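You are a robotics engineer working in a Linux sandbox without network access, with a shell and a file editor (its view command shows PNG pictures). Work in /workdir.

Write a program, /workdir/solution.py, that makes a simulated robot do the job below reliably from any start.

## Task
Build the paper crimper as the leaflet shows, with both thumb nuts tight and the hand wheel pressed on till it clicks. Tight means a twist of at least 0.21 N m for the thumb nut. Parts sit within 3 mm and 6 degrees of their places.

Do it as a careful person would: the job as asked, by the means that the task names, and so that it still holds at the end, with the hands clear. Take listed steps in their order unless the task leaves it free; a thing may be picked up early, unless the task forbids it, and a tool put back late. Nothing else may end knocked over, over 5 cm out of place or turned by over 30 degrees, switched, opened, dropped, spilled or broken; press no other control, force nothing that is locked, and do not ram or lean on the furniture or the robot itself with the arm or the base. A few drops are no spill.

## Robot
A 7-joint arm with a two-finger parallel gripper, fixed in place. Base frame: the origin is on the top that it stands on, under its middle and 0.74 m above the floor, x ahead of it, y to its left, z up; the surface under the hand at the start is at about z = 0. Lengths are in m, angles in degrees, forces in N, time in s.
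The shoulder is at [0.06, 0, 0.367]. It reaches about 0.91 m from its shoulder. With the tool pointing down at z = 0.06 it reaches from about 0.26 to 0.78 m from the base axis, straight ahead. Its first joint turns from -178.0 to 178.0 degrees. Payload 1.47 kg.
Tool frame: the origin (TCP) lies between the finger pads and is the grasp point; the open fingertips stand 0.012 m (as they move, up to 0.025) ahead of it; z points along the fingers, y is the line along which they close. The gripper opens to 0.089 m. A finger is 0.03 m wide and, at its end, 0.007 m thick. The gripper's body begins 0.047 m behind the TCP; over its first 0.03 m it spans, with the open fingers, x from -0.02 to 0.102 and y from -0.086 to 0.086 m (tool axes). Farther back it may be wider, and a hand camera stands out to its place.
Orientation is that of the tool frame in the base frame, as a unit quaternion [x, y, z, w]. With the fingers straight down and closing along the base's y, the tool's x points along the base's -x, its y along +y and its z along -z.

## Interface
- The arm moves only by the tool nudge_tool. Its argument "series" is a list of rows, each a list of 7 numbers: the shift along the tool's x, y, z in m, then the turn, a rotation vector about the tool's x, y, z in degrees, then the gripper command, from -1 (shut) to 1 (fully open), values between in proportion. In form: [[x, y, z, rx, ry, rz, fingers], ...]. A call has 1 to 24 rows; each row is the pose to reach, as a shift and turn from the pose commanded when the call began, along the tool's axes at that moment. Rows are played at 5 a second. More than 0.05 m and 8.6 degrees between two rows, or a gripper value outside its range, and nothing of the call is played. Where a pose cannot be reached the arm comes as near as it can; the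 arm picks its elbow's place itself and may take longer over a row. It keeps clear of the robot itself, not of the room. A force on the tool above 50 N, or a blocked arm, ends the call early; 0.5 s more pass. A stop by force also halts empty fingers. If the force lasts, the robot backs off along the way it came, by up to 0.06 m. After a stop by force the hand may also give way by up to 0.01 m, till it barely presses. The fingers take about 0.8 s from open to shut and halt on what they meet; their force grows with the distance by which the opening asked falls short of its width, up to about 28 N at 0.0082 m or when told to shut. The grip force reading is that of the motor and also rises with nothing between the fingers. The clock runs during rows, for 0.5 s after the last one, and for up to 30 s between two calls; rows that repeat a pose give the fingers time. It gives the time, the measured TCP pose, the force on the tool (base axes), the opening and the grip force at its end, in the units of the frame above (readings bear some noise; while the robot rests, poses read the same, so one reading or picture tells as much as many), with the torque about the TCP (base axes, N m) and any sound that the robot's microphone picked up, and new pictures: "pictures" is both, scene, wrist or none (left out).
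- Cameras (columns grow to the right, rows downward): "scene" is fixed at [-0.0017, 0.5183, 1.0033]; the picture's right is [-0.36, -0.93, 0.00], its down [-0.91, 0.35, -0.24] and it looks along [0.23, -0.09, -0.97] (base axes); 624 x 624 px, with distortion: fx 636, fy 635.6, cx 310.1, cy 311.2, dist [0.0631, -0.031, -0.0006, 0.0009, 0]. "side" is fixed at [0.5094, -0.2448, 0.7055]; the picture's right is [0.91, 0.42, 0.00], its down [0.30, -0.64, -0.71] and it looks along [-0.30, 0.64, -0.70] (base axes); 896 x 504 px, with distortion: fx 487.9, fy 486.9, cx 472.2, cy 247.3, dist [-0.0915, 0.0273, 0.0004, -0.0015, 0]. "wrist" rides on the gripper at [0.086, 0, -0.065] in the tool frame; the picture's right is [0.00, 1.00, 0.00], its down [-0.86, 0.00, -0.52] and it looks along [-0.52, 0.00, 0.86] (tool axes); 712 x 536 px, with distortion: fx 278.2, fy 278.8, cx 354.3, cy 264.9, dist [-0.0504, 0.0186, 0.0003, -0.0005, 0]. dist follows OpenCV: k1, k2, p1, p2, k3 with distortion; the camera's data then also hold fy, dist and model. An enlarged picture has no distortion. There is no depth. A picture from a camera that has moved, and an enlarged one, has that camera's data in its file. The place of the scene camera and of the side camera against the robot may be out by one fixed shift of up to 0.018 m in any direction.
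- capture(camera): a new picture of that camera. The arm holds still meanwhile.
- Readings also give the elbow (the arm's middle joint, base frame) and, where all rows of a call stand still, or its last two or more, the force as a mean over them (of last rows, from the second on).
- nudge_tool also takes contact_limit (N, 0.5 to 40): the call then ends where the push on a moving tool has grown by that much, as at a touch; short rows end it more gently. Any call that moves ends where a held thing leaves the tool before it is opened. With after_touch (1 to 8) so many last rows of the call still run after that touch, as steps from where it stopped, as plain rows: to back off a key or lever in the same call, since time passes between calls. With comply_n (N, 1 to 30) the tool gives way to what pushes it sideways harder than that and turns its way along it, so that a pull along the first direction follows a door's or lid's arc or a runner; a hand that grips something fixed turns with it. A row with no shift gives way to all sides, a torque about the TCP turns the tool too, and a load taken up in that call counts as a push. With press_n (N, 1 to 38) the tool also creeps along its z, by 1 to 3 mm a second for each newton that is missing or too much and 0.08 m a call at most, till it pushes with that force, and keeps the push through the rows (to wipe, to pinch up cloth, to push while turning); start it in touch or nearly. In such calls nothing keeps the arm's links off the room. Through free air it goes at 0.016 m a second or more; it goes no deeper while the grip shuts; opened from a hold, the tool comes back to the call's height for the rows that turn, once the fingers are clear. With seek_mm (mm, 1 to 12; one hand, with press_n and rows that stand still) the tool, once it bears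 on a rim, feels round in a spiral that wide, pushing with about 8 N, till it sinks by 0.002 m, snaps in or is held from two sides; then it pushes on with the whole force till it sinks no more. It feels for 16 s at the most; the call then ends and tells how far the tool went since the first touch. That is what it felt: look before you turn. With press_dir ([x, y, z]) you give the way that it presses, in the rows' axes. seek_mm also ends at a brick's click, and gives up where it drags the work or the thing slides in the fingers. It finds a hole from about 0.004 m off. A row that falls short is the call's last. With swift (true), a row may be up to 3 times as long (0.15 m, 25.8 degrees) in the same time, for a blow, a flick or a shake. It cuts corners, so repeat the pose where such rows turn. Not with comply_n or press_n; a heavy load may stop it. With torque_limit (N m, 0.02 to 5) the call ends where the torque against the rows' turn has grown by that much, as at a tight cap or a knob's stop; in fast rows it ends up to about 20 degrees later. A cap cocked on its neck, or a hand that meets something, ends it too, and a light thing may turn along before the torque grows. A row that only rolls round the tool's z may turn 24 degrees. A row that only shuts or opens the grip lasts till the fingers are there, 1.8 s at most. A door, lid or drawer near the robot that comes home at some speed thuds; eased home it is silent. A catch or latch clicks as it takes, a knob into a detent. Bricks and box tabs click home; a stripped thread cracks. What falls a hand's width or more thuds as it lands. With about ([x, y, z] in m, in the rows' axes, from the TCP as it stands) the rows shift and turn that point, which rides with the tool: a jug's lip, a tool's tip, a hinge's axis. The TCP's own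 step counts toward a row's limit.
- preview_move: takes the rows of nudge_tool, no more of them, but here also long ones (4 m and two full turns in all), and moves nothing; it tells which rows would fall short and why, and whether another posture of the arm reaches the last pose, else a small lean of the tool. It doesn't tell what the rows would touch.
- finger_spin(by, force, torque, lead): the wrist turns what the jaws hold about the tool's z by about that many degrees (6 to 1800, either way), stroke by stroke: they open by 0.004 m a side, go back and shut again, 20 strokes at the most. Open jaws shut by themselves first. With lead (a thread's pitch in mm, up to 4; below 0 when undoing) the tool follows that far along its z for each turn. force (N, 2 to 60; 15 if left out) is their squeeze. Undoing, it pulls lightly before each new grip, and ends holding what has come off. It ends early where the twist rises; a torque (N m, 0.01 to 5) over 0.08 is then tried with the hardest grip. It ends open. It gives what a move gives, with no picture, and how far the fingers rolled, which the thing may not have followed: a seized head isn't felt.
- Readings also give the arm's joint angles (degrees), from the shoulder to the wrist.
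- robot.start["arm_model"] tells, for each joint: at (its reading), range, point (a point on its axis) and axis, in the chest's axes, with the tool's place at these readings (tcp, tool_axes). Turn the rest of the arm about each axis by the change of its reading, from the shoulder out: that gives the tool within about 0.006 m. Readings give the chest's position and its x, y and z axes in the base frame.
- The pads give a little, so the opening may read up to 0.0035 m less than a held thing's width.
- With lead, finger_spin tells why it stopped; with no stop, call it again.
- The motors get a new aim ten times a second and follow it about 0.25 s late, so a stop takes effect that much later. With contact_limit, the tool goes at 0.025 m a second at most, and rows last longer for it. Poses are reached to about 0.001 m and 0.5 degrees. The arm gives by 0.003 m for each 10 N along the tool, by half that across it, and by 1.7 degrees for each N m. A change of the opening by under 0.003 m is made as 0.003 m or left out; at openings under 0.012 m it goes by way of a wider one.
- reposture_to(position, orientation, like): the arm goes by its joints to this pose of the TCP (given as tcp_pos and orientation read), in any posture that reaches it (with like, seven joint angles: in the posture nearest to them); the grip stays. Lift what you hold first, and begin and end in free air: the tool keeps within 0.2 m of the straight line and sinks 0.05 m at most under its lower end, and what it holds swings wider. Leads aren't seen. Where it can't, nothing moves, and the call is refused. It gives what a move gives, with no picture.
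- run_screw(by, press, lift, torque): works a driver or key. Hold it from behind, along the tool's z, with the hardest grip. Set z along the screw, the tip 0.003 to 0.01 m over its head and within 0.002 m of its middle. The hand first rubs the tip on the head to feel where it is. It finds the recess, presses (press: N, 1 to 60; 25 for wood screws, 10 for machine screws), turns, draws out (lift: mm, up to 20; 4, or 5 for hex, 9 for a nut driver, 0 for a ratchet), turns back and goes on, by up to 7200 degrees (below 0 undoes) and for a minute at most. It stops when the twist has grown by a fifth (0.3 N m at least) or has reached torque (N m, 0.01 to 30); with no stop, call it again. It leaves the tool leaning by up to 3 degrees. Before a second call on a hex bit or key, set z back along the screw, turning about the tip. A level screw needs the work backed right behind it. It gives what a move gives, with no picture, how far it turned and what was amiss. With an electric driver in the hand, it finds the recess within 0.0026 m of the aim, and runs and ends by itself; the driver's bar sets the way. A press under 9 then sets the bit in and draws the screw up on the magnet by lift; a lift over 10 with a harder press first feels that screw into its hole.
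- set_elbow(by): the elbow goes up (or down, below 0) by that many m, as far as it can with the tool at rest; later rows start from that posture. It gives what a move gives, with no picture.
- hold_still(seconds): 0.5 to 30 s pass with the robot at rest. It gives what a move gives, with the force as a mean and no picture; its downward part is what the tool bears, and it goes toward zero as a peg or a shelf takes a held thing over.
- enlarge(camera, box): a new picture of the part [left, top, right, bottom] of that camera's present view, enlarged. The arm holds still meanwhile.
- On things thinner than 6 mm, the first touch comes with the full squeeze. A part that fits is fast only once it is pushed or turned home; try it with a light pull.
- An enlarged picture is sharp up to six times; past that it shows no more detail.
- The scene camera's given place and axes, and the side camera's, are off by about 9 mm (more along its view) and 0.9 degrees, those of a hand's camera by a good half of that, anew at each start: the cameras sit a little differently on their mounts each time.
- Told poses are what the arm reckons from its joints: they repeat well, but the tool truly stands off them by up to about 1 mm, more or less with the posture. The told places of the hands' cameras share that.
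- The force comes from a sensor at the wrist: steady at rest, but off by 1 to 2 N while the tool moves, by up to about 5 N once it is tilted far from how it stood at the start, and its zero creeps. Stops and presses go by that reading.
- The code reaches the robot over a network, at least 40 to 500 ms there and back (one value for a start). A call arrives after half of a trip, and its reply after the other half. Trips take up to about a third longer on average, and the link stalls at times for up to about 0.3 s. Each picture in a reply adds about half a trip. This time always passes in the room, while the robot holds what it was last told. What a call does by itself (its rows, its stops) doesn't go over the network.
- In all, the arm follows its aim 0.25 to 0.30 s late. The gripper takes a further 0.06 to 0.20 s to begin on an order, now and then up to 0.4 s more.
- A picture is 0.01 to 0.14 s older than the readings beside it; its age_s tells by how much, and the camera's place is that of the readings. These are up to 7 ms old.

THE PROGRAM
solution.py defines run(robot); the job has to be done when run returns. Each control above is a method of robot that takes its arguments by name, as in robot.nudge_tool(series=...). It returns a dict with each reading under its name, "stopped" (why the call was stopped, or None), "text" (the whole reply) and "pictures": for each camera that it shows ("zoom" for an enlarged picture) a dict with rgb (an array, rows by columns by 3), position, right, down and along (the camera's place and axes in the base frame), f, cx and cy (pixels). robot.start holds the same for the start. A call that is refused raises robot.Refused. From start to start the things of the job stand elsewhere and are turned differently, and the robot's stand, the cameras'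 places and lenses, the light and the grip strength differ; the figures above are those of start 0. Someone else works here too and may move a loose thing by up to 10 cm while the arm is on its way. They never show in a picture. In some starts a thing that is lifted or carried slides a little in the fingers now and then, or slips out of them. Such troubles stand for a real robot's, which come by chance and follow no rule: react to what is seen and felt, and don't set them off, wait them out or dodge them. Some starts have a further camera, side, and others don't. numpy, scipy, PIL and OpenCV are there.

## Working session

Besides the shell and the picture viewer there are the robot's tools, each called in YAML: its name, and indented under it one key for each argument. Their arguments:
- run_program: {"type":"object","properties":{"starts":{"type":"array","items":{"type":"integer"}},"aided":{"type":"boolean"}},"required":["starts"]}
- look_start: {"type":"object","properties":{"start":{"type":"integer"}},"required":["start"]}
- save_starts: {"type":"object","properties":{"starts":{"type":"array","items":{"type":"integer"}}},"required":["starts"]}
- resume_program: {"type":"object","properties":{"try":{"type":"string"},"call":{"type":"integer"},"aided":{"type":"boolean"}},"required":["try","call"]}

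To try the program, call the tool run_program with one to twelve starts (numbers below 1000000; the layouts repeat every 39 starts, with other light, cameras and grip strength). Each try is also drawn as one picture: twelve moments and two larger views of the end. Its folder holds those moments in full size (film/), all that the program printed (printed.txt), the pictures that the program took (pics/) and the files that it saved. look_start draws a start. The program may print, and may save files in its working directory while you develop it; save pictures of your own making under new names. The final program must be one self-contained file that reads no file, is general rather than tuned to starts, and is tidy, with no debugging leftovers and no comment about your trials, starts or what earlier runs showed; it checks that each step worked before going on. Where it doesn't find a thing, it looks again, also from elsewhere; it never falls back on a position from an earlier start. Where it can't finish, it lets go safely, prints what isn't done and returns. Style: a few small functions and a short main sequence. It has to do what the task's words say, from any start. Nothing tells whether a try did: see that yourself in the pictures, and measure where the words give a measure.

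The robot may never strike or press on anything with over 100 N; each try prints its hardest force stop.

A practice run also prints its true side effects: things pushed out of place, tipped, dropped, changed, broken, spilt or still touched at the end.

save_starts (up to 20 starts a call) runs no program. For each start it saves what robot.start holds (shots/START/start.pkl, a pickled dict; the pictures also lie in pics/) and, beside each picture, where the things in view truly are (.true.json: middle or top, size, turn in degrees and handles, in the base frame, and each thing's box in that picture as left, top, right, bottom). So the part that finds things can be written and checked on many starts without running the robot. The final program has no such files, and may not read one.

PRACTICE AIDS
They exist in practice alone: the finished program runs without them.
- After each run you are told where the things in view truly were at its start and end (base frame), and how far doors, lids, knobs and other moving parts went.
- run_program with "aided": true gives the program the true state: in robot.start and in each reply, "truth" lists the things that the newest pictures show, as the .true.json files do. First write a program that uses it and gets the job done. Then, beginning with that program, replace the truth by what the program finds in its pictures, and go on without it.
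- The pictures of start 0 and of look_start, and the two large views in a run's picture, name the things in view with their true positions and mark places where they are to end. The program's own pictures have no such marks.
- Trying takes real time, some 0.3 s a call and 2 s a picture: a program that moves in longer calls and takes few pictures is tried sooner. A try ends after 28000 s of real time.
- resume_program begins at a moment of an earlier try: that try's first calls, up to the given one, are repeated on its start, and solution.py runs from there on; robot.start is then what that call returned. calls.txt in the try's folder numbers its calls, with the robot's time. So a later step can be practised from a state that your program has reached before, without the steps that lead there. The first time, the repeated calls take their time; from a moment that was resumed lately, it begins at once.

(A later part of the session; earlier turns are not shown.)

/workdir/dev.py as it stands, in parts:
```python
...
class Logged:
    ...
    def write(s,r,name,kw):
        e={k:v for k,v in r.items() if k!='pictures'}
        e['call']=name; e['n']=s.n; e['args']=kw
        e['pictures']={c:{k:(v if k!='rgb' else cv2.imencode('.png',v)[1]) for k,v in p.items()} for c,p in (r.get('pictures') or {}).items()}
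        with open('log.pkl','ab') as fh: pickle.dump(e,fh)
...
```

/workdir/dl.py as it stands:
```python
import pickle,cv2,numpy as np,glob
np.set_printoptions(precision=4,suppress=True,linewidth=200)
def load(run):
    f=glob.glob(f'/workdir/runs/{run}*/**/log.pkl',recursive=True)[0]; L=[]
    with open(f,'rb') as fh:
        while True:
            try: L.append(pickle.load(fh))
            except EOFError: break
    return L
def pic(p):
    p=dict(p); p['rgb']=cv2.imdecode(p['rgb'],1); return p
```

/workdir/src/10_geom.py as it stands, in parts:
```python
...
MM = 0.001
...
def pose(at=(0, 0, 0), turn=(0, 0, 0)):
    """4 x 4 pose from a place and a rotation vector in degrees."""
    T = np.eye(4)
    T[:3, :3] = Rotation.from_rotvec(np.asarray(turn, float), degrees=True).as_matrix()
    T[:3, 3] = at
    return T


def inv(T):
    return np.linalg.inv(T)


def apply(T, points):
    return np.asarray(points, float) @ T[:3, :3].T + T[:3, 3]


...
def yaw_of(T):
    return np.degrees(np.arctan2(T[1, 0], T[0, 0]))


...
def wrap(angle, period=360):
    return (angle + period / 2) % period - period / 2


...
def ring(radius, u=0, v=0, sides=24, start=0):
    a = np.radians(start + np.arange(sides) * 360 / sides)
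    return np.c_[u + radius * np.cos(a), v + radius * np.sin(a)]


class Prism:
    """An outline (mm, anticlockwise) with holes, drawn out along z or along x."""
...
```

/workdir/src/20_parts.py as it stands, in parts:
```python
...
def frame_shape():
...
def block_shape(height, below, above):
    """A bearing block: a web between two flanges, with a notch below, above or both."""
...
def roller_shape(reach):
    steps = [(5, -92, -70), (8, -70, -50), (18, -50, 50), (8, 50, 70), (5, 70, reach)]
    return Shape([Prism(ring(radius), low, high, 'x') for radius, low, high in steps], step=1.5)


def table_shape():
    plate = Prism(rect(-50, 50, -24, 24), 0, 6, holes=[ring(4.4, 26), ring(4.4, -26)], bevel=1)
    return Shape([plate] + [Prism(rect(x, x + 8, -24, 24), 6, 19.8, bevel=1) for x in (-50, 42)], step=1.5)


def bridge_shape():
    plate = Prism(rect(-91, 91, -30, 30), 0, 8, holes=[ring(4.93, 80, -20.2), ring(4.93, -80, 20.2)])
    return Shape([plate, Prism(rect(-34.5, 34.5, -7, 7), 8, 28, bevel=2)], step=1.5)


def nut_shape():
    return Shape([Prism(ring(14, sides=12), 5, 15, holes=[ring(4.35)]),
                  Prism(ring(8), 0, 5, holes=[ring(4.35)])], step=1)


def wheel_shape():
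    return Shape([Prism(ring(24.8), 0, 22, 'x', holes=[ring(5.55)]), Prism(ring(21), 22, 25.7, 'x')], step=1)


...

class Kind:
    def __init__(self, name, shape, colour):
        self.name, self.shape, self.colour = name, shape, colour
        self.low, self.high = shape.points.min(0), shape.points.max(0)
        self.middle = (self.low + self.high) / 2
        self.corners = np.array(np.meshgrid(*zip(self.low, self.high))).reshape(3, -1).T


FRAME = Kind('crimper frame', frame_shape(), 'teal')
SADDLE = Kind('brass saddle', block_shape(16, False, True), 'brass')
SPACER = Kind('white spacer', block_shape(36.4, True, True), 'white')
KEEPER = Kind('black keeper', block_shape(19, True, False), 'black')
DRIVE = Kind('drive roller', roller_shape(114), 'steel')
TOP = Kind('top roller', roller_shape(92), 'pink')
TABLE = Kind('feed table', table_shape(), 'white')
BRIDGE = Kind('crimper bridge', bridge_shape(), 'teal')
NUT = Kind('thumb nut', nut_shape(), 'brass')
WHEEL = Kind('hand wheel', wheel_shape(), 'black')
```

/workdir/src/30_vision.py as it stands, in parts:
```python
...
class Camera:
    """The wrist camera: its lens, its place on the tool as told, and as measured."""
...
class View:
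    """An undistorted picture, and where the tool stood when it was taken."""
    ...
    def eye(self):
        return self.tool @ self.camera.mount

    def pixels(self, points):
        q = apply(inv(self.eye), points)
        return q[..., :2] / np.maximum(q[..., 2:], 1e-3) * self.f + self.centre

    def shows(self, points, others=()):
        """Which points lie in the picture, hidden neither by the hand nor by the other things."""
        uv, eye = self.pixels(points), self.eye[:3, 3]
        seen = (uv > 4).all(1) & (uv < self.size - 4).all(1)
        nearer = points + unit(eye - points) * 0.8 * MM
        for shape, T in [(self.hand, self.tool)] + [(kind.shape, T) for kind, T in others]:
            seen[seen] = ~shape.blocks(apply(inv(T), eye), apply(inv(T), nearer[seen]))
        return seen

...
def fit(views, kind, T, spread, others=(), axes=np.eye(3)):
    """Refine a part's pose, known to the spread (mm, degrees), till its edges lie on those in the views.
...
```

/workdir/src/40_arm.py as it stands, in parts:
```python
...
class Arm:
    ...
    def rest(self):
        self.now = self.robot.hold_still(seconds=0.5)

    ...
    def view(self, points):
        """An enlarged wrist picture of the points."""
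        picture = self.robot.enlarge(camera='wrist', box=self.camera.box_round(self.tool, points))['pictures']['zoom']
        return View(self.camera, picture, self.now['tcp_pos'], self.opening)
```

View /workdir/pics/a.png

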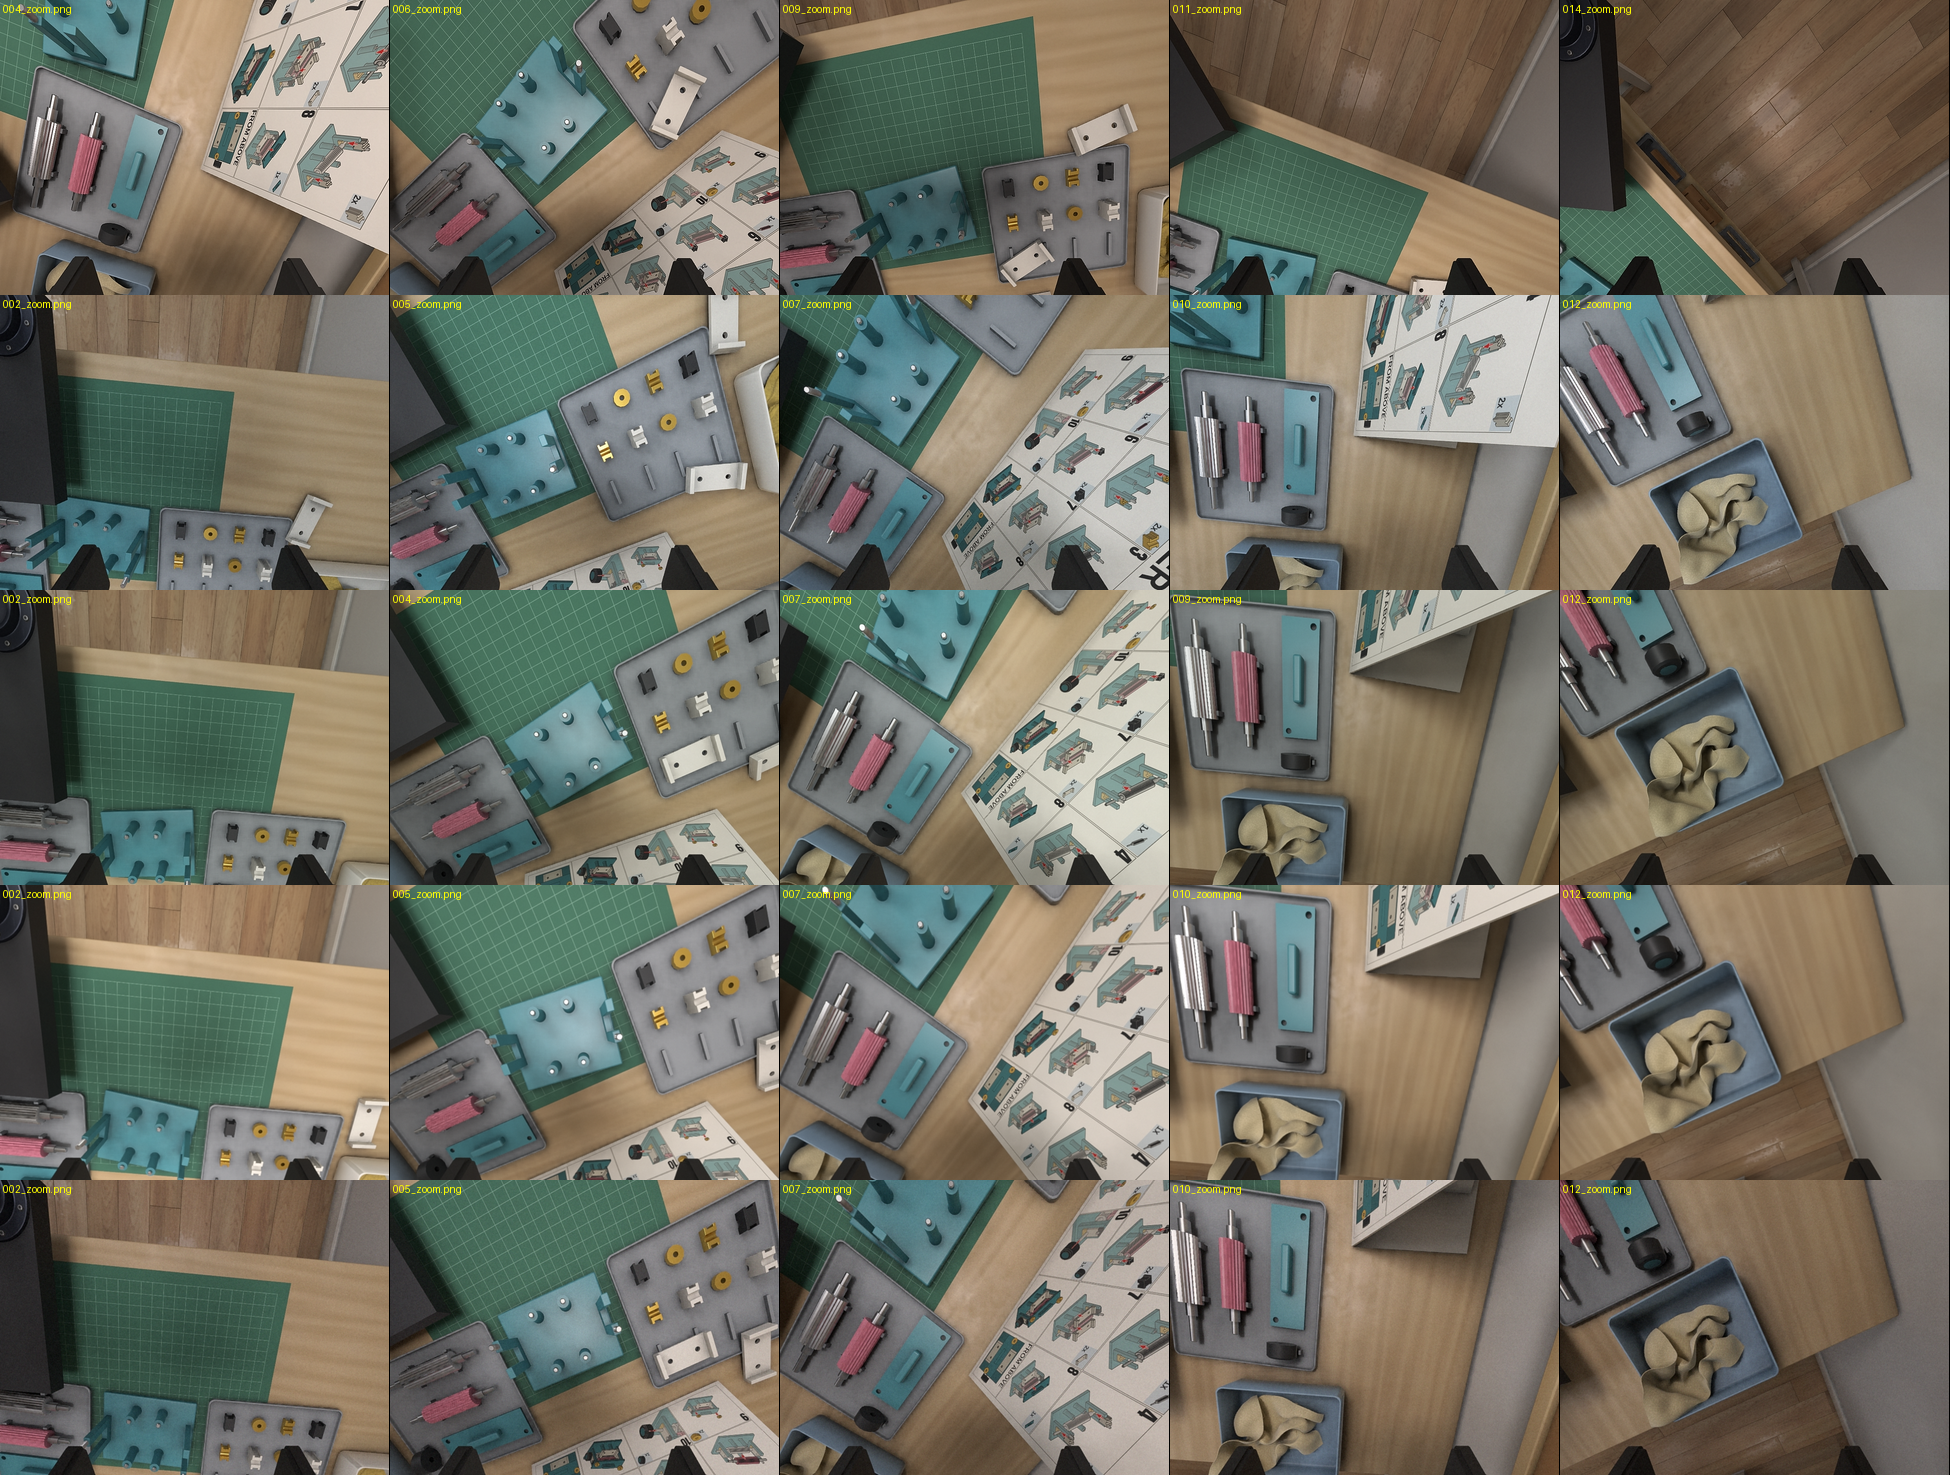

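```bash
cd /workdir; cat > dv.py <<'EOF'
import glob,time,json,sys
for f in sorted(glob.glob('/workdir/src/[1-4]*.py')): exec(open(f).read())
from dl import *
from PIL import Image
KINDS={k.name:k for k in (FRAME,SADDLE,SPACER,KEEPER,DRIVE,TOP,TABLE,BRIDGE,NUT,WHEEL)}
def toolpose(e):
    T=pose(e['tcp_pos']); T[:3,:3]=Rotation.from_quat(e['orientation']).as_matrix(); return T
def loadrun(run):
    L=load(run); cam=Camera(pic(L[0]['pictures']['wrist']),toolpose(L[0])); views=[]; last=None; things={}
    for e in L:
        if 'tcp_pos' in e: last=e
        th=e.get('truth') or []; th=th if isinstance(th,list) else th['things']
        for t in th:
            if t['name'] in KINDS: things[(t['name'],*t['centre'])]=t
        if 'zoom' in e['pictures']:
            v=View(cam,pic(e['pictures']['zoom']),last['tcp_pos'],last['opening']); v.n=e['n']; views.append(v)
    return L,cam,views,list(things.values())
def tpose(t):
    k=KINDS[t['name']]; yaw=t['yaw']+(90 if k in (DRIVE,TOP,WHEEL) else 0)
    return k,pose(t['centre'],Z*yaw)@pose(-k.middle+(Z*.001 if k is FRAME else 0))
EOF
cat > t_col.py <<'EOF'
exec(open('dv.py').read())
import matplotlib; matplotlib.use('Agg'); import matplotlib.pyplot as plt
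EOF
python3 -c "import matplotlib" ; cat > t_col.py <<'EOF'
exec(open('dv.py').read())
out={}; mounts={}
for s in (47,70,41,44,45,49,53,54,61,69,73,77):
    L,cam,views,things=loadrun(f'013_start{s}')
    k,F=tpose([t for t in things if t['name']==FRAME.name][0]); S=[]
    for v in views:
        if v.shows(apply(F,FRAME.corners)).mean()>.7:
            T,sh=fit([v],FRAME,F,[10,10,10,.5,.5,1])
            if sh>.6: S.append(inv(v.eye)@T@pose(FRAME.middle)@np.r_[0,0,0,1]-inv(v.eye)@F@pose(FRAME.middle)@np.r_[0,0,0,1])
    d=np.mean(S,0)[:3]; cam.mount=cam.mount@pose(-d); mounts[s]=cam.mount; print(s,len(S),-d*1000)
    for t in things:
        k,T=tpose(t)
        for v in views:
            if v.shows(apply(T,k.corners)).all():
                T2,sh=fit([v],k,T,[2,2,.5,1,1,2])
                P=k.middle+(k.shape.points-k.middle)*0.75
                if k in (DRIVE,TOP): P=P[np.abs(k.shape.points[:,0])<.051]
                if k is FRAME: P=P[k.shape.points[:,2]<.015]*[1,1,0]+Z*.014
                uv=v.pixels(apply(T2,P)).round().astype(int).clip(0,v.size-1); c=cv2.blur(v.rgb,(3,3))[uv[:,1],uv[:,0]]
                hsv=cv2.cvtColor(c[None],cv2.COLOR_RGB2HSV)[0]
                out.setdefault(k.name,[]).append((s,sh,np.median(hsv,0),np.percentile(hsv,20,axis=0),np.percentile(hsv,80,axis=0),np.percentile(v.rgb.max(2),[50,90])))
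pickle.dump(mounts,open('mounts.pkl','wb'))
for n,r in out.items():
    print(n,len(r),'share',np.percentile([x[1] for x in r],[0,10,50,100]).round(2))
    for i,l in ((2,'med'),(3,'p20'),(4,'p80')):
        a=np.array([x[i] for x in r]); print('   ',l,'min',a.min(0),'mid',np.median(a,0),'max',a.max(0))
    a=np.array([x[2][2]/x[5][0] for x in r]); print('    v/median',a.min().round(2),np.median(a).round(2),a.max().round(2))
EOF
python3 t_col.py
```

```text
47 2 [ 1.0163 -0.0938  0.4267]
70 2 [ 1.2619  3.1902 -0.7836]
41 1 [ 5.5677  4.0705 -5.1907]
44 2 [ 1.4255  2.9644 -4.3444]
45 2 [ 4.7989  8.8084 -1.0422]
49 2 [-5.534  -2.2874  3.3   ]
53 2 [-3.6082 -2.3908  0.5187]
54 1 [  7.8165  -1.1239 -11.0315]
61 2 [ 4.1794 -1.9994  3.1263]
69 2 [-0.6916  2.2703  0.445 ]
73 1 [ 3.021  -0.1039 -6.3844]
77 1 [ 0.9656 -1.2572  7.2859]
brass saddle 42 share [0.77 0.85 0.97 1.  ]
    med min [ 19.  78. 109.] mid [ 21.   158.5  151.75] max [ 30.  167.  245.5]
    p20 min [18. 57. 87.] mid [ 20.  144.  111.5] max [ 24. 156. 165.]
    p80 min [ 20. 113. 135.] mid [ 22. 171. 174.] max [ 30.  195.8 255. ]
    v/median 0.91 1.22 1.87
white spacer 35 share [0.48 0.71 0.9  1.  ]
    med min [ 10.   6. 123.] mid [ 24.  18. 157.] max [ 98.   31.  206.5]
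    p20 min [ 8.  4. 86.] mid [ 23.  16. 116.] max [ 97.  29. 152.]
    p80 min [ 15.   7. 164.] mid [ 25.  20. 207.] max [ 99.  33. 239.]
    v/median 0.96 1.27 1.59
black keeper 44 share [0.59 0.79 0.92 0.99]
    med min [ 0.  4. 37.] mid [99. 12. 59.] max [150.  46.  98.]
    p20 min [ 0.  0. 26.] mid [75.  8. 39.] max [113.  42.  95.]
    p80 min [10.  6. 44.] mid [106.5  16.   62. ] max [165.  55.  99.]
    v/median 0.34 0.48 0.74
drive roller 12 share [0.86 0.86 0.89 0.95]
    med min [ 7.  8. 95.] mid [ 17.   13.5 121. ] max [135.   27.  149.5]
    p20 min [ 4.  4. 85.] mid [  9.   7. 102.] max [104.  16. 131.]
    p80 min [  9.  19. 120.] mid [ 52.5  29.5 162. ] max [160.  46. 208.]
    v/median 0.8 0.85 1.28
top roller 34 share [0.82 0.87 0.92 0.96]
    med min [167.  86. 123.] mid [174.  105.  149.5] max [176. 117. 195.]
    p20 min [165.  74. 104.] mid [174. 100. 135.] max [176. 113. 175.]
    p80 min [168.  94. 134.] mid [175.  110.  160.5] max [177. 120. 209.]
    v/median 0.92 1.14 1.27
feed table 17 share [0.61 0.68 0.78 0.97]
    med min [ 10.   7. 165.] mid [ 24.  18. 193.] max [ 96.  34. 230.]
    p20 min [  9.   6. 142.] mid [ 22.   16.  169.4] max [ 95.  33. 204.]
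    p80 min [ 13.   9. 178.] mid [ 25.  19. 208.] max [ 98.  37. 240.]
    v/median 1.34 1.58 1.86
crimper bridge 19 share [0.72 0.8  0.89 0.95]
    med min [ 91.  72. 108.] mid [ 94.  95. 137.] max [ 98. 113. 164.]
    p20 min [ 90.   56.2 102. ] mid [ 94.  80. 129.] max [ 97.  99. 154.]
    p80 min [ 91.  81. 129.] mid [ 95. 107. 155.] max [ 99. 124. 186.]
    v/median 0.88 0.99 1.2
thumb nut 38 share [0.51 0.83 0.91 1.  ]
    med min [ 19.  137.  125.5] mid [ 21. 164. 165.] max [ 24. 174. 244.]
    p20 min [ 19. 129. 108.] mid [ 21.  157.5 135. ] max [ 24.  168.  227.2]
    p80 min [ 19. 139. 134.] mid [ 21. 166. 169.] max [ 25. 178. 250.]
    v/median 0.94 1.32 1.91
hand wheel 26 share [0.7  0.74 0.86 0.93]
    med min [ 0.  9. 26.] mid [86.5 13.5 40.5] max [113.  43.  54.]
    p20 min [ 0.  4. 22.] mid [20.  8. 30.] max [105.   34.8  41. ]
    p80 min [15. 15. 40.] mid [105.  27.  50.] max [150.   74.6  81. ]
    v/median 0.22 0.31 0.36
crimper frame 8 share [0.84 0.85 0.87 0.89]
    med min [ 92.  64. 131.] mid [ 95.  76. 150.] max [ 98. 100. 164.]
    p20 min [91. 47. 97.] mid [ 94.  60. 117.] max [ 97.  77. 135.]
    p80 min [ 92.  77. 145.] mid [ 95.5  87.5 164. ] max [ 98. 112. 179.]
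    v/median 1.02 1.28 1.34Traceback (most recent call last):
  File "<string>", line 1, in <module>
    import matplotlib
ModuleNotFoundError: No module named 'matplotlib'
```

```bash
cd /workdir; python3 - <<'EOF'
s=open('src/20_parts.py').read()
a=s.index('class Kind')
s=s[:a]+'''class Kind:
    """A sort of part. Its body is the box (mm) that bears its colour."""

    def __init__(self, name, shape, colour, body=None):
        self.name, self.shape, self.colour = name, shape, colour
        low, high = shape.points.min(0), shape.points.max(0)
        self.middle = np.array([0, 0, (low[2] + high[2]) / 2])
        self.body = high - low if body is None else np.array(body) * MM
        self.corners = np.array(np.meshgrid(*zip(low, high))).reshape(3, -1).T


FRAME = Kind('crimper frame', frame_shape(), 'teal')
SADDLE = Kind('brass saddle', block_shape(16, False, True), 'brass')
SPACER = Kind('white spacer', block_shape(36.4, True, True), 'white')
KEEPER = Kind('black keeper', block_shape(19, True, False), 'black')
DRIVE = Kind('drive roller', roller_shape(114), 'steel', (100, 36, 36))
TOP = Kind('top roller', roller_shape(92), 'pink', (100, 36, 36))
TABLE = Kind('feed table', table_shape(), 'white')
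BRIDGE = Kind('crimper bridge', bridge_shape(), 'teal')
NUT = Kind('thumb nut', nut_shape(), 'brass')
WHEEL = Kind('hand wheel', wheel_shape(), 'black')
'''
s=s.replace("Prism(ring(24.8), 0, 22, 'x', holes=[ring(5.55)]), Prism(ring(21), 22, 25.7, 'x')","Prism(ring(24.8), -13, 9, 'x', holes=[ring(5.55)]), Prism(ring(21), 9, 12.7, 'x')")
open('src/20_parts.py','w').write(s)
s=open('dv.py').read().replace("pose(-k.middle+","pose(-(k.corners.mean(0))+")
open('dv.py','w').write(s)
EOF
cat > src/35_search.py <<'EOF'


def ramp(x, zero, one):
    return np.clip((x - zero) / (one - zero), 0, 1)


def likeness(rgb, colour):
    """How much each pixel looks like the colour, from 0 to 1."""
    hue, saturation, value = cv2.split(cv2.cvtColor(cv2.blur(rgb, (2, 2)).astype(np.float32) + 4, cv2.COLOR_RGB2HSV))
    grey, shade = ramp(saturation, 0.32, 0.2), np.log(value)
    if colour in ('white', 'black'):
        return grey * (ramp(shade, 4.3, 5.5) if colour == 'white' else ramp(shade, 5.0, 3.6))
    if colour == 'steel':
        return grey * ramp(cv2.blur(np.abs(shade - cv2.blur(shade, (7, 7))), (5, 5)), 0.01, 0.1)
    middle, width, least = {'teal': (190, 24, 0.12), 'pink': (347, 30, 0.2), 'brass': (46, 22, 0.42)}[colour]
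    return ramp(np.abs(wrap(hue - middle)), width, 0.6 * width) * ramp(saturation, least, least + 0.12)


def blobs(view, kind, rest, count):
    """The poses, at rest on the bench, where a patch of a part's colour and size stands out most."""
    cell, floor = 2 * MM, 4 * MM
    size = np.abs(rest[:3, :3]) @ kind.body
    height = floor + min(size[2] / 2, 18 * MM)
    origin = view.on_plane(view.size / 2, height)
    grid = origin + np.dstack([*np.mgrid[-240:241, -240:241] * cell, np.zeros((481, 481))])
    plan = cv2.remap(likeness(view.rgb, kind.colour), view.pixels(grid).astype(np.float32), None, cv2.INTER_LINEAR,
                     borderValue=np.nan)
    known = np.isfinite(plan).astype(np.float32)
    plan, margin = np.nan_to_num(plan), 8 * MM
    radius = int((np.linalg.norm(size[:2]) / 2 + margin) / cell)
    around = np.dstack([*np.mgrid[-radius:radius + 1, -radius:radius + 1] * cell, np.zeros((2 * radius + 1,) * 2)])
    yaws, scores = np.arange(0, 180, 10), []
    for yaw in yaws:
        beyond = (np.abs(apply(pose(turn=-Z * yaw), around)) - size / 2).max(2)
        inside, outside = (np.float32(mask / mask.sum()) for mask in (beyond < 0, (beyond > cell) & (beyond < margin)))
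        scores.append(cv2.filter2D(plan, -1, inside - outside) * ramp(cv2.filter2D(known, -1, outside), 0.6, 0.9))
    best, poses = np.max(scores, 0), []
    while len(poses) < count and best.max() > 0.08:
        i, j = np.unravel_index(best.argmax(), best.shape)
        at = np.r_[grid[i, j, :2], floor + size[2] / 2]
        poses.append((best[i, j], pose(at, Z * yaws[np.argmax([s[i, j] for s in scores])]) @ rest @ pose(-kind.middle)))
        best[np.linalg.norm(grid - grid[i, j], axis=2) < 0.8 * size[:2].min() + margin] = 0
    return poses
EOF
python3 - <<'EOF'
s=open('/workdir/src/30_vision.py').read()
s=s.replace('''    def shows(self''','''    def on_plane(self, pixel, height):
        """The point at that height that a pixel shows."""
        ray = self.eye[:3, :3] @ np.r_[(pixel - self.centre) / self.f, 1]
        return self.eye[:3, 3] + ray * (height - self.eye[2, 3]) / ray[2]

    def shows(self''')
open('/workdir/src/30_vision.py','w').write(s)
EOF
cat > t_det.py <<'EOF'
exec(open('dv.py').read())
mounts=pickle.load(open('mounts.pkl','rb')); out={}; t0=time.time(); n=0
for s in (47,70,41,44,45,49,53,54,61,69,73,77):
    L,cam,views,things=loadrun(f'013_start{s}'); cam.mount=mounts[s]
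    for v in views:
        for k in KINDS.values():
            ts=[tpose(t)[1] for t in things if t['name']==k.name]
            vis=[T for T in ts if v.shows(apply(T,k.corners)).all()]
            if not vis: continue
            B=blobs(v,k,np.eye(4),12); n+=1
            for T in vis:
                d=[np.linalg.norm((apply(b,k.middle)-apply(T,k.middle))[:2]) for _,b in B]+[1]
                i=int(np.argmin(d))
                out.setdefault(k.name,[]).append((i,d[i]*1000,abs(wrap(yaw_of(B[i][1])-yaw_of(T),180)),B[i][0],s,v.n) if d[i]<.03 else (99,0,0,0,s,v.n))
print((time.time()-t0)/n)
for n,r in out.items():
    a=np.array(r); print(n,len(r),'rank',np.bincount(a[:,0].astype(int).clip(0,12)),'d',np.percentile(a[:,1],[50,90,100]).round(1),'yaw',np.percentile(a[:,2],[50,90,100]).round(0),'score',np.percentile(a[:,3],[0,10,50]).round(2),a[a[:,0]>5][:,[0,4,5]].astype(int).tolist())
EOF
python3 t_det.py
```

```text
0.5747647526172491
drive roller 12 rank [2 3 1 1 0 2 0 0 1 1 1] d [14.5 17.4 28.3] yaw [ 0.  6. 10.] score [0.35 0.37 0.45] [[8, 47, 3], [10, 41, 6], [9, 45, 8]]
top roller 34 rank [34] d [ 3.9 16.9 18.6] yaw [0. 4. 5.] score [0.72 0.77 0.83] []
crimper bridge 19 rank [19] d [2.6 3.3 3.8] yaw [0. 3. 5.] score [0.69 0.82 0.93] []
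hand wheel 26 rank [2 5 7 7 2 3] d [ 5.7 14.1 15.9] yaw [ 2. 74. 80.] score [0.39 0.41 0.43] []
brass saddle 42 rank [12 12  7 10  0  1] d [4.  5.9 8.4] yaw [ 0.  5. 90.] score [0.27 0.76 0.86] []
white spacer 35 rank [ 0  3  2  2  1  0  1  1  0  2  2  2 19] d [ 0.  18.4 21.7] yaw [0. 5. 5.] score [0. 0. 0.] [[11, 47, 5], [10, 47, 7], [7, 47, 7], [99, 70, 5], [9, 70, 7], [99, 41, 2], [99, 41, 4], [99, 41, 4], [99, 44, 4], [99, 44, 4], [99, 45, 4], [99, 45, 4], [99, 49, 4], [99, 53, 2], [11, 53, 2], [99, 53, 4], [10, 53, 4], [9, 54, 9], [99, 54, 9], [6, 54, 11], [99, 61, 4], [99, 61, 4], [99, 69, 4], [99, 73, 4], [99, 73, 4], [99, 77, 2], [99, 77, 4]]
black keeper 44 rank [10 10  5  3  0  3  0  2  3  1  3  0  4] d [2.1 5.3 7.8] yaw [ 0. 10. 90.] score [0.   0.37 0.48] [[7, 47, 7], [8, 70, 7], [9, 41, 4], [8, 44, 2], [99, 44, 4], [99, 45, 4], [10, 49, 4], [99, 53, 4], [99, 54, 9], [7, 61, 4], [10, 69, 4], [10, 73, 4], [8, 77, 4]]
feed table 17 rank [11  3  1  2] d [ 5.6  9.7 16.6] yaw [1. 4. 6.] score [0.34 0.38 0.49] []
thumb nut 38 rank [13 14 11] d [ 4.9  7.3 10.3] yaw [ 0. 14. 45.] score [0.6  0.78 0.87] []
crimper frame 8 rank [8] d [2.1 2.8 3.1] yaw [4. 4. 5.] score [0.71 0.76 0.79] []
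```

```bash
cd /workdir && ls && cat src/10_geom.py src/20_parts.py
```

```text
dev.py
devlog.py
dl.py
dv.py
frame0.pkl
frame1.pkl
lib.py
m2.py
m3.py
m4.py
m5.py
m_frame.py
meas.py
mont.py
mounts.pkl
ortho.py
pics
runs
shots
solution.py
src
start0
t_col.py
t_det.py
t_fit.py
tab.py
tab.txt
x1.py
x2.py
x3.py
import cv2
import numpy as np
from scipy.ndimage import gaussian_filter1d
from scipy.optimize import least_squares
from scipy.spatial.transform import Rotation

MM = 0.001
X, Y, Z = np.eye(3)


# ---------------------------------------------------------------- poses

def pose(at=(0, 0, 0), turn=(0, 0, 0)):
    """4 x 4 pose from a place and a rotation vector in degrees."""
    T = np.eye(4)
    T[:3, :3] = Rotation.from_rotvec(np.asarray(turn, float), degrees=True).as_matrix()
    T[:3, 3] = at
    return T


def inv(T):
    return np.linalg.inv(T)


def apply(T, points):
    return np.asarray(points, float) @ T[:3, :3].T + T[:3, 3]


def turn_of(T):
    return Rotation.from_matrix(T[:3, :3]).as_rotvec(degrees=True)


def yaw_of(T):
    return np.degrees(np.arctan2(T[1, 0], T[0, 0]))


def unit(v):
    return v / np.maximum(np.linalg.norm(v, axis=-1, keepdims=True), 1e-12)


def dot(a, b):
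    return np.sum(a * b, axis=-1)


def wrap(angle, period=360):
    return (angle + period / 2) % period - period / 2


# ---------------------------------------------------------------- solids

def rect(u0, u1, v0, v1):
    return np.array([[u0, v0], [u1, v0], [u1, v1], [u0, v1]], float)


def ring(radius, u=0, v=0, sides=24, start=0):
    a = np.radians(start + np.arange(sides) * 360 / sides)
    return np.c_[u + radius * np.cos(a), v + radius * np.sin(a)]


class Prism:
    """An outline (mm, anticlockwise) with holes, drawn out along z or along x."""

    def __init__(self, outline, low, high, along='z', holes=(), bevel=0.0):
        self.loops = [np.asarray(outline, float) * MM] + [h[::-1] * MM for h in holes]
        self.low, self.high = sorted((low * MM, high * MM))
        self.axes = np.array([X, Y, Z] if along == 'z' else [Y, Z, X])
        self.bevel = bevel * MM
        self.a = np.concatenate(self.loops)
        self.b = np.concatenate([np.roll(loop, -1, 0) for loop in self.loops])

    def covers(self, uv):
        u, v = uv[..., :1], uv[..., 1:2]
        a, d = self.a, self.b - self.a
        spans = (a[:, 1] > v) != (self.b[:, 1] > v)
        crossing = a[:, 0] + (v - a[:, 1]) * d[:, 0] / np.where(d[:, 1] == 0, 1, d[:, 1])
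        return np.sum(spans & (u < crossing), -1) % 2 == 1

    def holds(self, points):
        q = points @ self.axes.T
        return (q[:, 2] > self.low) & (q[:, 2] < self.high) & self.covers(q)

    def blocks(self, eye, points):
        """Which of the sight lines from the eye to the points pass through the prism."""
        e, d = self.axes @ eye, (points - eye) @ self.axes.T
        dz = np.where(np.abs(d[:, 2]) < 1e-9, 1e-9, d[:, 2])
        t = np.sort(np.c_[self.low - e[2], self.high - e[2]] / dz[:, None], 1).clip(0, 1)
        side, w = self.b - self.a, self.a - e[:2]
        det = d[:, :1] * side[:, 1] - d[:, 1:2] * side[:, 0]
        det = np.where(np.abs(det) < 1e-15, 1e-15, det)
        along = (w[:, 0] * side[:, 1] - w[:, 1] * side[:, 0]) / det
        across = (w[:, 0] * d[:, 1:2] - w[:, 1] * d[:, :1]) / det
        wall = ((across >= 0) & (across <= 1) & (along > t[:, :1]) & (along < t[:, 1:])).any(1)
        return (t[:, 1] > t[:, 0]) & (wall | self.covers(e[:2] + t[:, :1] * d[:, :2]))

    def edges(self, step):
        """Rows of: point, direction, the two faces' normals, bevel, whether it is a mere facet."""
        rows = []

        def line(p, q, n1, n2, facet, bevel):
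            count = max(1, round(np.linalg.norm(q - p) / step))
            for s in (np.arange(count) + 0.5) / count:
                rows.append(np.r_[(np.array([p + s * (q - p), unit(q - p), n1, n2]) @ self.axes).ravel(),
                                  bevel, facet])

        for loop in self.loops:
            ahead = np.roll(loop, -1, 0)
            normals = unit(np.c_[(ahead - loop)[:, 1], (loop - ahead)[:, 0], np.zeros(len(loop))])
            for p, q, n, before in zip(loop, ahead, normals, np.roll(normals, 1, 0)):
                line(np.r_[p, self.low], np.r_[q, self.low], n, -Z, 0, self.bevel)
                line(np.r_[p, self.high], np.r_[q, self.high], n, Z, 0, self.bevel)
                facet, convex = n @ before > 0.85, np.cross(before, n)[2] > 0
                if convex or not facet:
                    line(np.r_[p, self.low], np.r_[p, self.high], before, n if convex else -n,
                         facet, self.bevel * (convex and not facet))
        return np.array(rows)


class Shape:
    """A union of prisms, with points along its edges."""

    def __init__(self, prisms, step=2.5):
        self.prisms = prisms
        rows = []
        for prism in prisms:
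            e = prism.edges(step * MM)
            p, n1, n2 = e[:, :3], e[:, 6:9] * 0.05 * MM, e[:, 9:12] * 0.05 * MM
            others = [o for o in prisms if o is not prism]
            one, two, both = (np.any([o.holds(p + d) for o in others] + [np.zeros(len(p), bool)], 0)
                              for d in (n1 - n2, n2 - n1, n1 + n2))
            e[both, 12] = 0
            rows.append(e[np.where(both, one != two, ~one & ~two)])
        e = np.concatenate(rows)
        self.points, self.dirs, self.n1, self.n2 = np.split(e[:, :12], 4, 1)
        self.bevel, self.facet = e[:, 12], e[:, 13] > 0

    def blocks(self, eye, points):
        hidden = np.zeros(len(points), bool)
        for prism in self.prisms:
            hidden[~hidden] = prism.blocks(eye, points[~hidden])
        return hidden

    def outline(self, eye):
        """The edge points that an eye sees, their directions, and which lie on the silhouette."""
        sight = unit(eye - self.points)
        front1, front2 = dot(self.n1, sight) > 0, dot(self.n2, sight) > 0
        rim = front1 != front2
        keep = np.flatnonzero(rim | (front1 & ~self.facet))
        keep = keep[~self.blocks(eye, self.points[keep] + 0.4 * MM * sight[keep])]
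        middle = (self.n1 + self.n2)[keep]
        out = unit(np.cross(self.dirs[keep], sight[keep]))
        out = np.where(rim[keep, None], out * np.sign(dot(out, middle))[:, None], unit(middle))
        inset = middle / (1 + dot(self.n1, self.n2)[keep, None])
        return self.points[keep] + self.bevel[keep, None] * (out - inset), self.dirs[keep], rim[keep]


# ---------------------------------------------------------------- the kit
# Sizes in mm. Every part has its x along the rollers and its z up, as it sits in the crimper.

def frame_shape():
    prisms = [Prism(rect(-92, 92, -75, 75), 2, 14, bevel=2)]
    upright = [[-28, 14], [28, 14], [28, 108], [12.45, 108], [12.45, 36], [-12.45, 36], [-12.45, 108], [-28, 108]]
    for end in (1, -1):
        prisms += [Prism(upright, 75 * end, 85 * end, 'x', bevel=1.1),
                   Prism(ring(4, 80 * end, -20.2 * end), 108, 129)]
        for side in (1, -1):
            prisms += [Prism(ring(9, 26 * end, 45 * side), 14, 64), Prism(ring(4, 26 * end, 45 * side), 64, 68.5)]
    return Shape(prisms)


def block_shape(height, below, above):
    """A bearing block: a web between two flanges, with a notch below, above or both."""
    arc = ring(5.35, sides=16)[:9]

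    def outline(half):
        return np.vstack([[-half, 0], *[arc[::-1]] * below, [half, 0],
                          [half, height], *[arc * [1, -1] + [0, height]] * above, [-half, height]])

    return Shape([Prism(outline(12), -5.4, 5.4, 'x', bevel=0.5)]
                 + [Prism(outline(16), 5.4 * end, 9.45 * end, 'x', bevel=0.5) for end in (1, -1)], step=1)


def roller_shape(reach):
    steps = [(5, -92, -70), (8, -70, -50), (18, -50, 50), (8, 50, 70), (5, 70, reach)]
    return Shape([Prism(ring(radius), low, high, 'x') for radius, low, high in steps], step=1.5)


def table_shape():
    plate = Prism(rect(-50, 50, -24, 24), 0, 6, holes=[ring(4.4, 26), ring(4.4, -26)], bevel=1)
    return Shape([plate] + [Prism(rect(x, x + 8, -24, 24), 6, 19.8, bevel=1) for x in (-50, 42)], step=1.5)


def bridge_shape():
    plate = Prism(rect(-91, 91, -30, 30), 0, 8, holes=[ring(4.93, 80, -20.2), ring(4.93, -80, 20.2)])
    return Shape([plate, Prism(rect(-34.5, 34.5, -7, 7), 8, 28, bevel=2)], step=1.5)


def nut_shape():
    return Shape([Prism(ring(14, sides=12), 5, 15, holes=[ring(4.35)]),
                  Prism(ring(8), 0, 5, holes=[ring(4.35)])], step=1)


def wheel_shape():
    return Shape([Prism(ring(24.8), -13, 9, 'x', holes=[ring(5.55)]), Prism(ring(21), 9, 12.7, 'x')], step=1)


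def hand_shape(opening):
    """The fingers and the palm, in the tool's axes."""
    gap, tip = opening / 2 / MM, fingertip(opening) / MM
    prisms = [Prism(rect(-21, 21, -60, 60), -90, -46)]
    for inner, outer, low, high in ((gap, gap + 8, tip - 14, tip), (gap, gap + 12, tip - 38, tip - 14),
                                    (gap + 3, gap + 40, -46, tip - 38)):
        prisms += [Prism(rect(-16.5, 16.5, *sorted((inner * side, outer * side))), low, high) for side in (1, -1)]
    return Shape(prisms, step=12)


def fingertip(opening):
    """How far the fingertips stand ahead of the TCP."""
    return np.sqrt(54.7 ** 2 - (opening / 2 / MM - 9.4) ** 2) * MM - 30 * MM


class Kind:
    """A sort of part. Its body is the box (mm) that bears its colour."""

    def __init__(self, name, shape, colour, body=None):
        self.name, self.shape, self.colour = name, shape, colour
        low, high = shape.points.min(0), shape.points.max(0)
        self.middle = np.array([0, 0, (low[2] + high[2]) / 2])
        self.body = high - low if body is None else np.array(body) * MM
        self.corners = np.array(np.meshgrid(*zip(low, high))).reshape(3, -1).T


FRAME = Kind('crimper frame', frame_shape(), 'teal')
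SADDLE = Kind('brass saddle', block_shape(16, False, True), 'brass')
SPACER = Kind('white spacer', block_shape(36.4, True, True), 'white')
KEEPER = Kind('black keeper', block_shape(19, True, False), 'black')
DRIVE = Kind('drive roller', roller_shape(114), 'steel', (100, 36, 36))
TOP = Kind('top roller', roller_shape(92), 'pink', (100, 36, 36))
TABLE = Kind('feed table', table_shape(), 'white')
BRIDGE = Kind('crimper bridge', bridge_shape(), 'teal')
NUT = Kind('thumb nut', nut_shape(), 'brass')
WHEEL = Kind('hand wheel', wheel_shape(), 'black')
```

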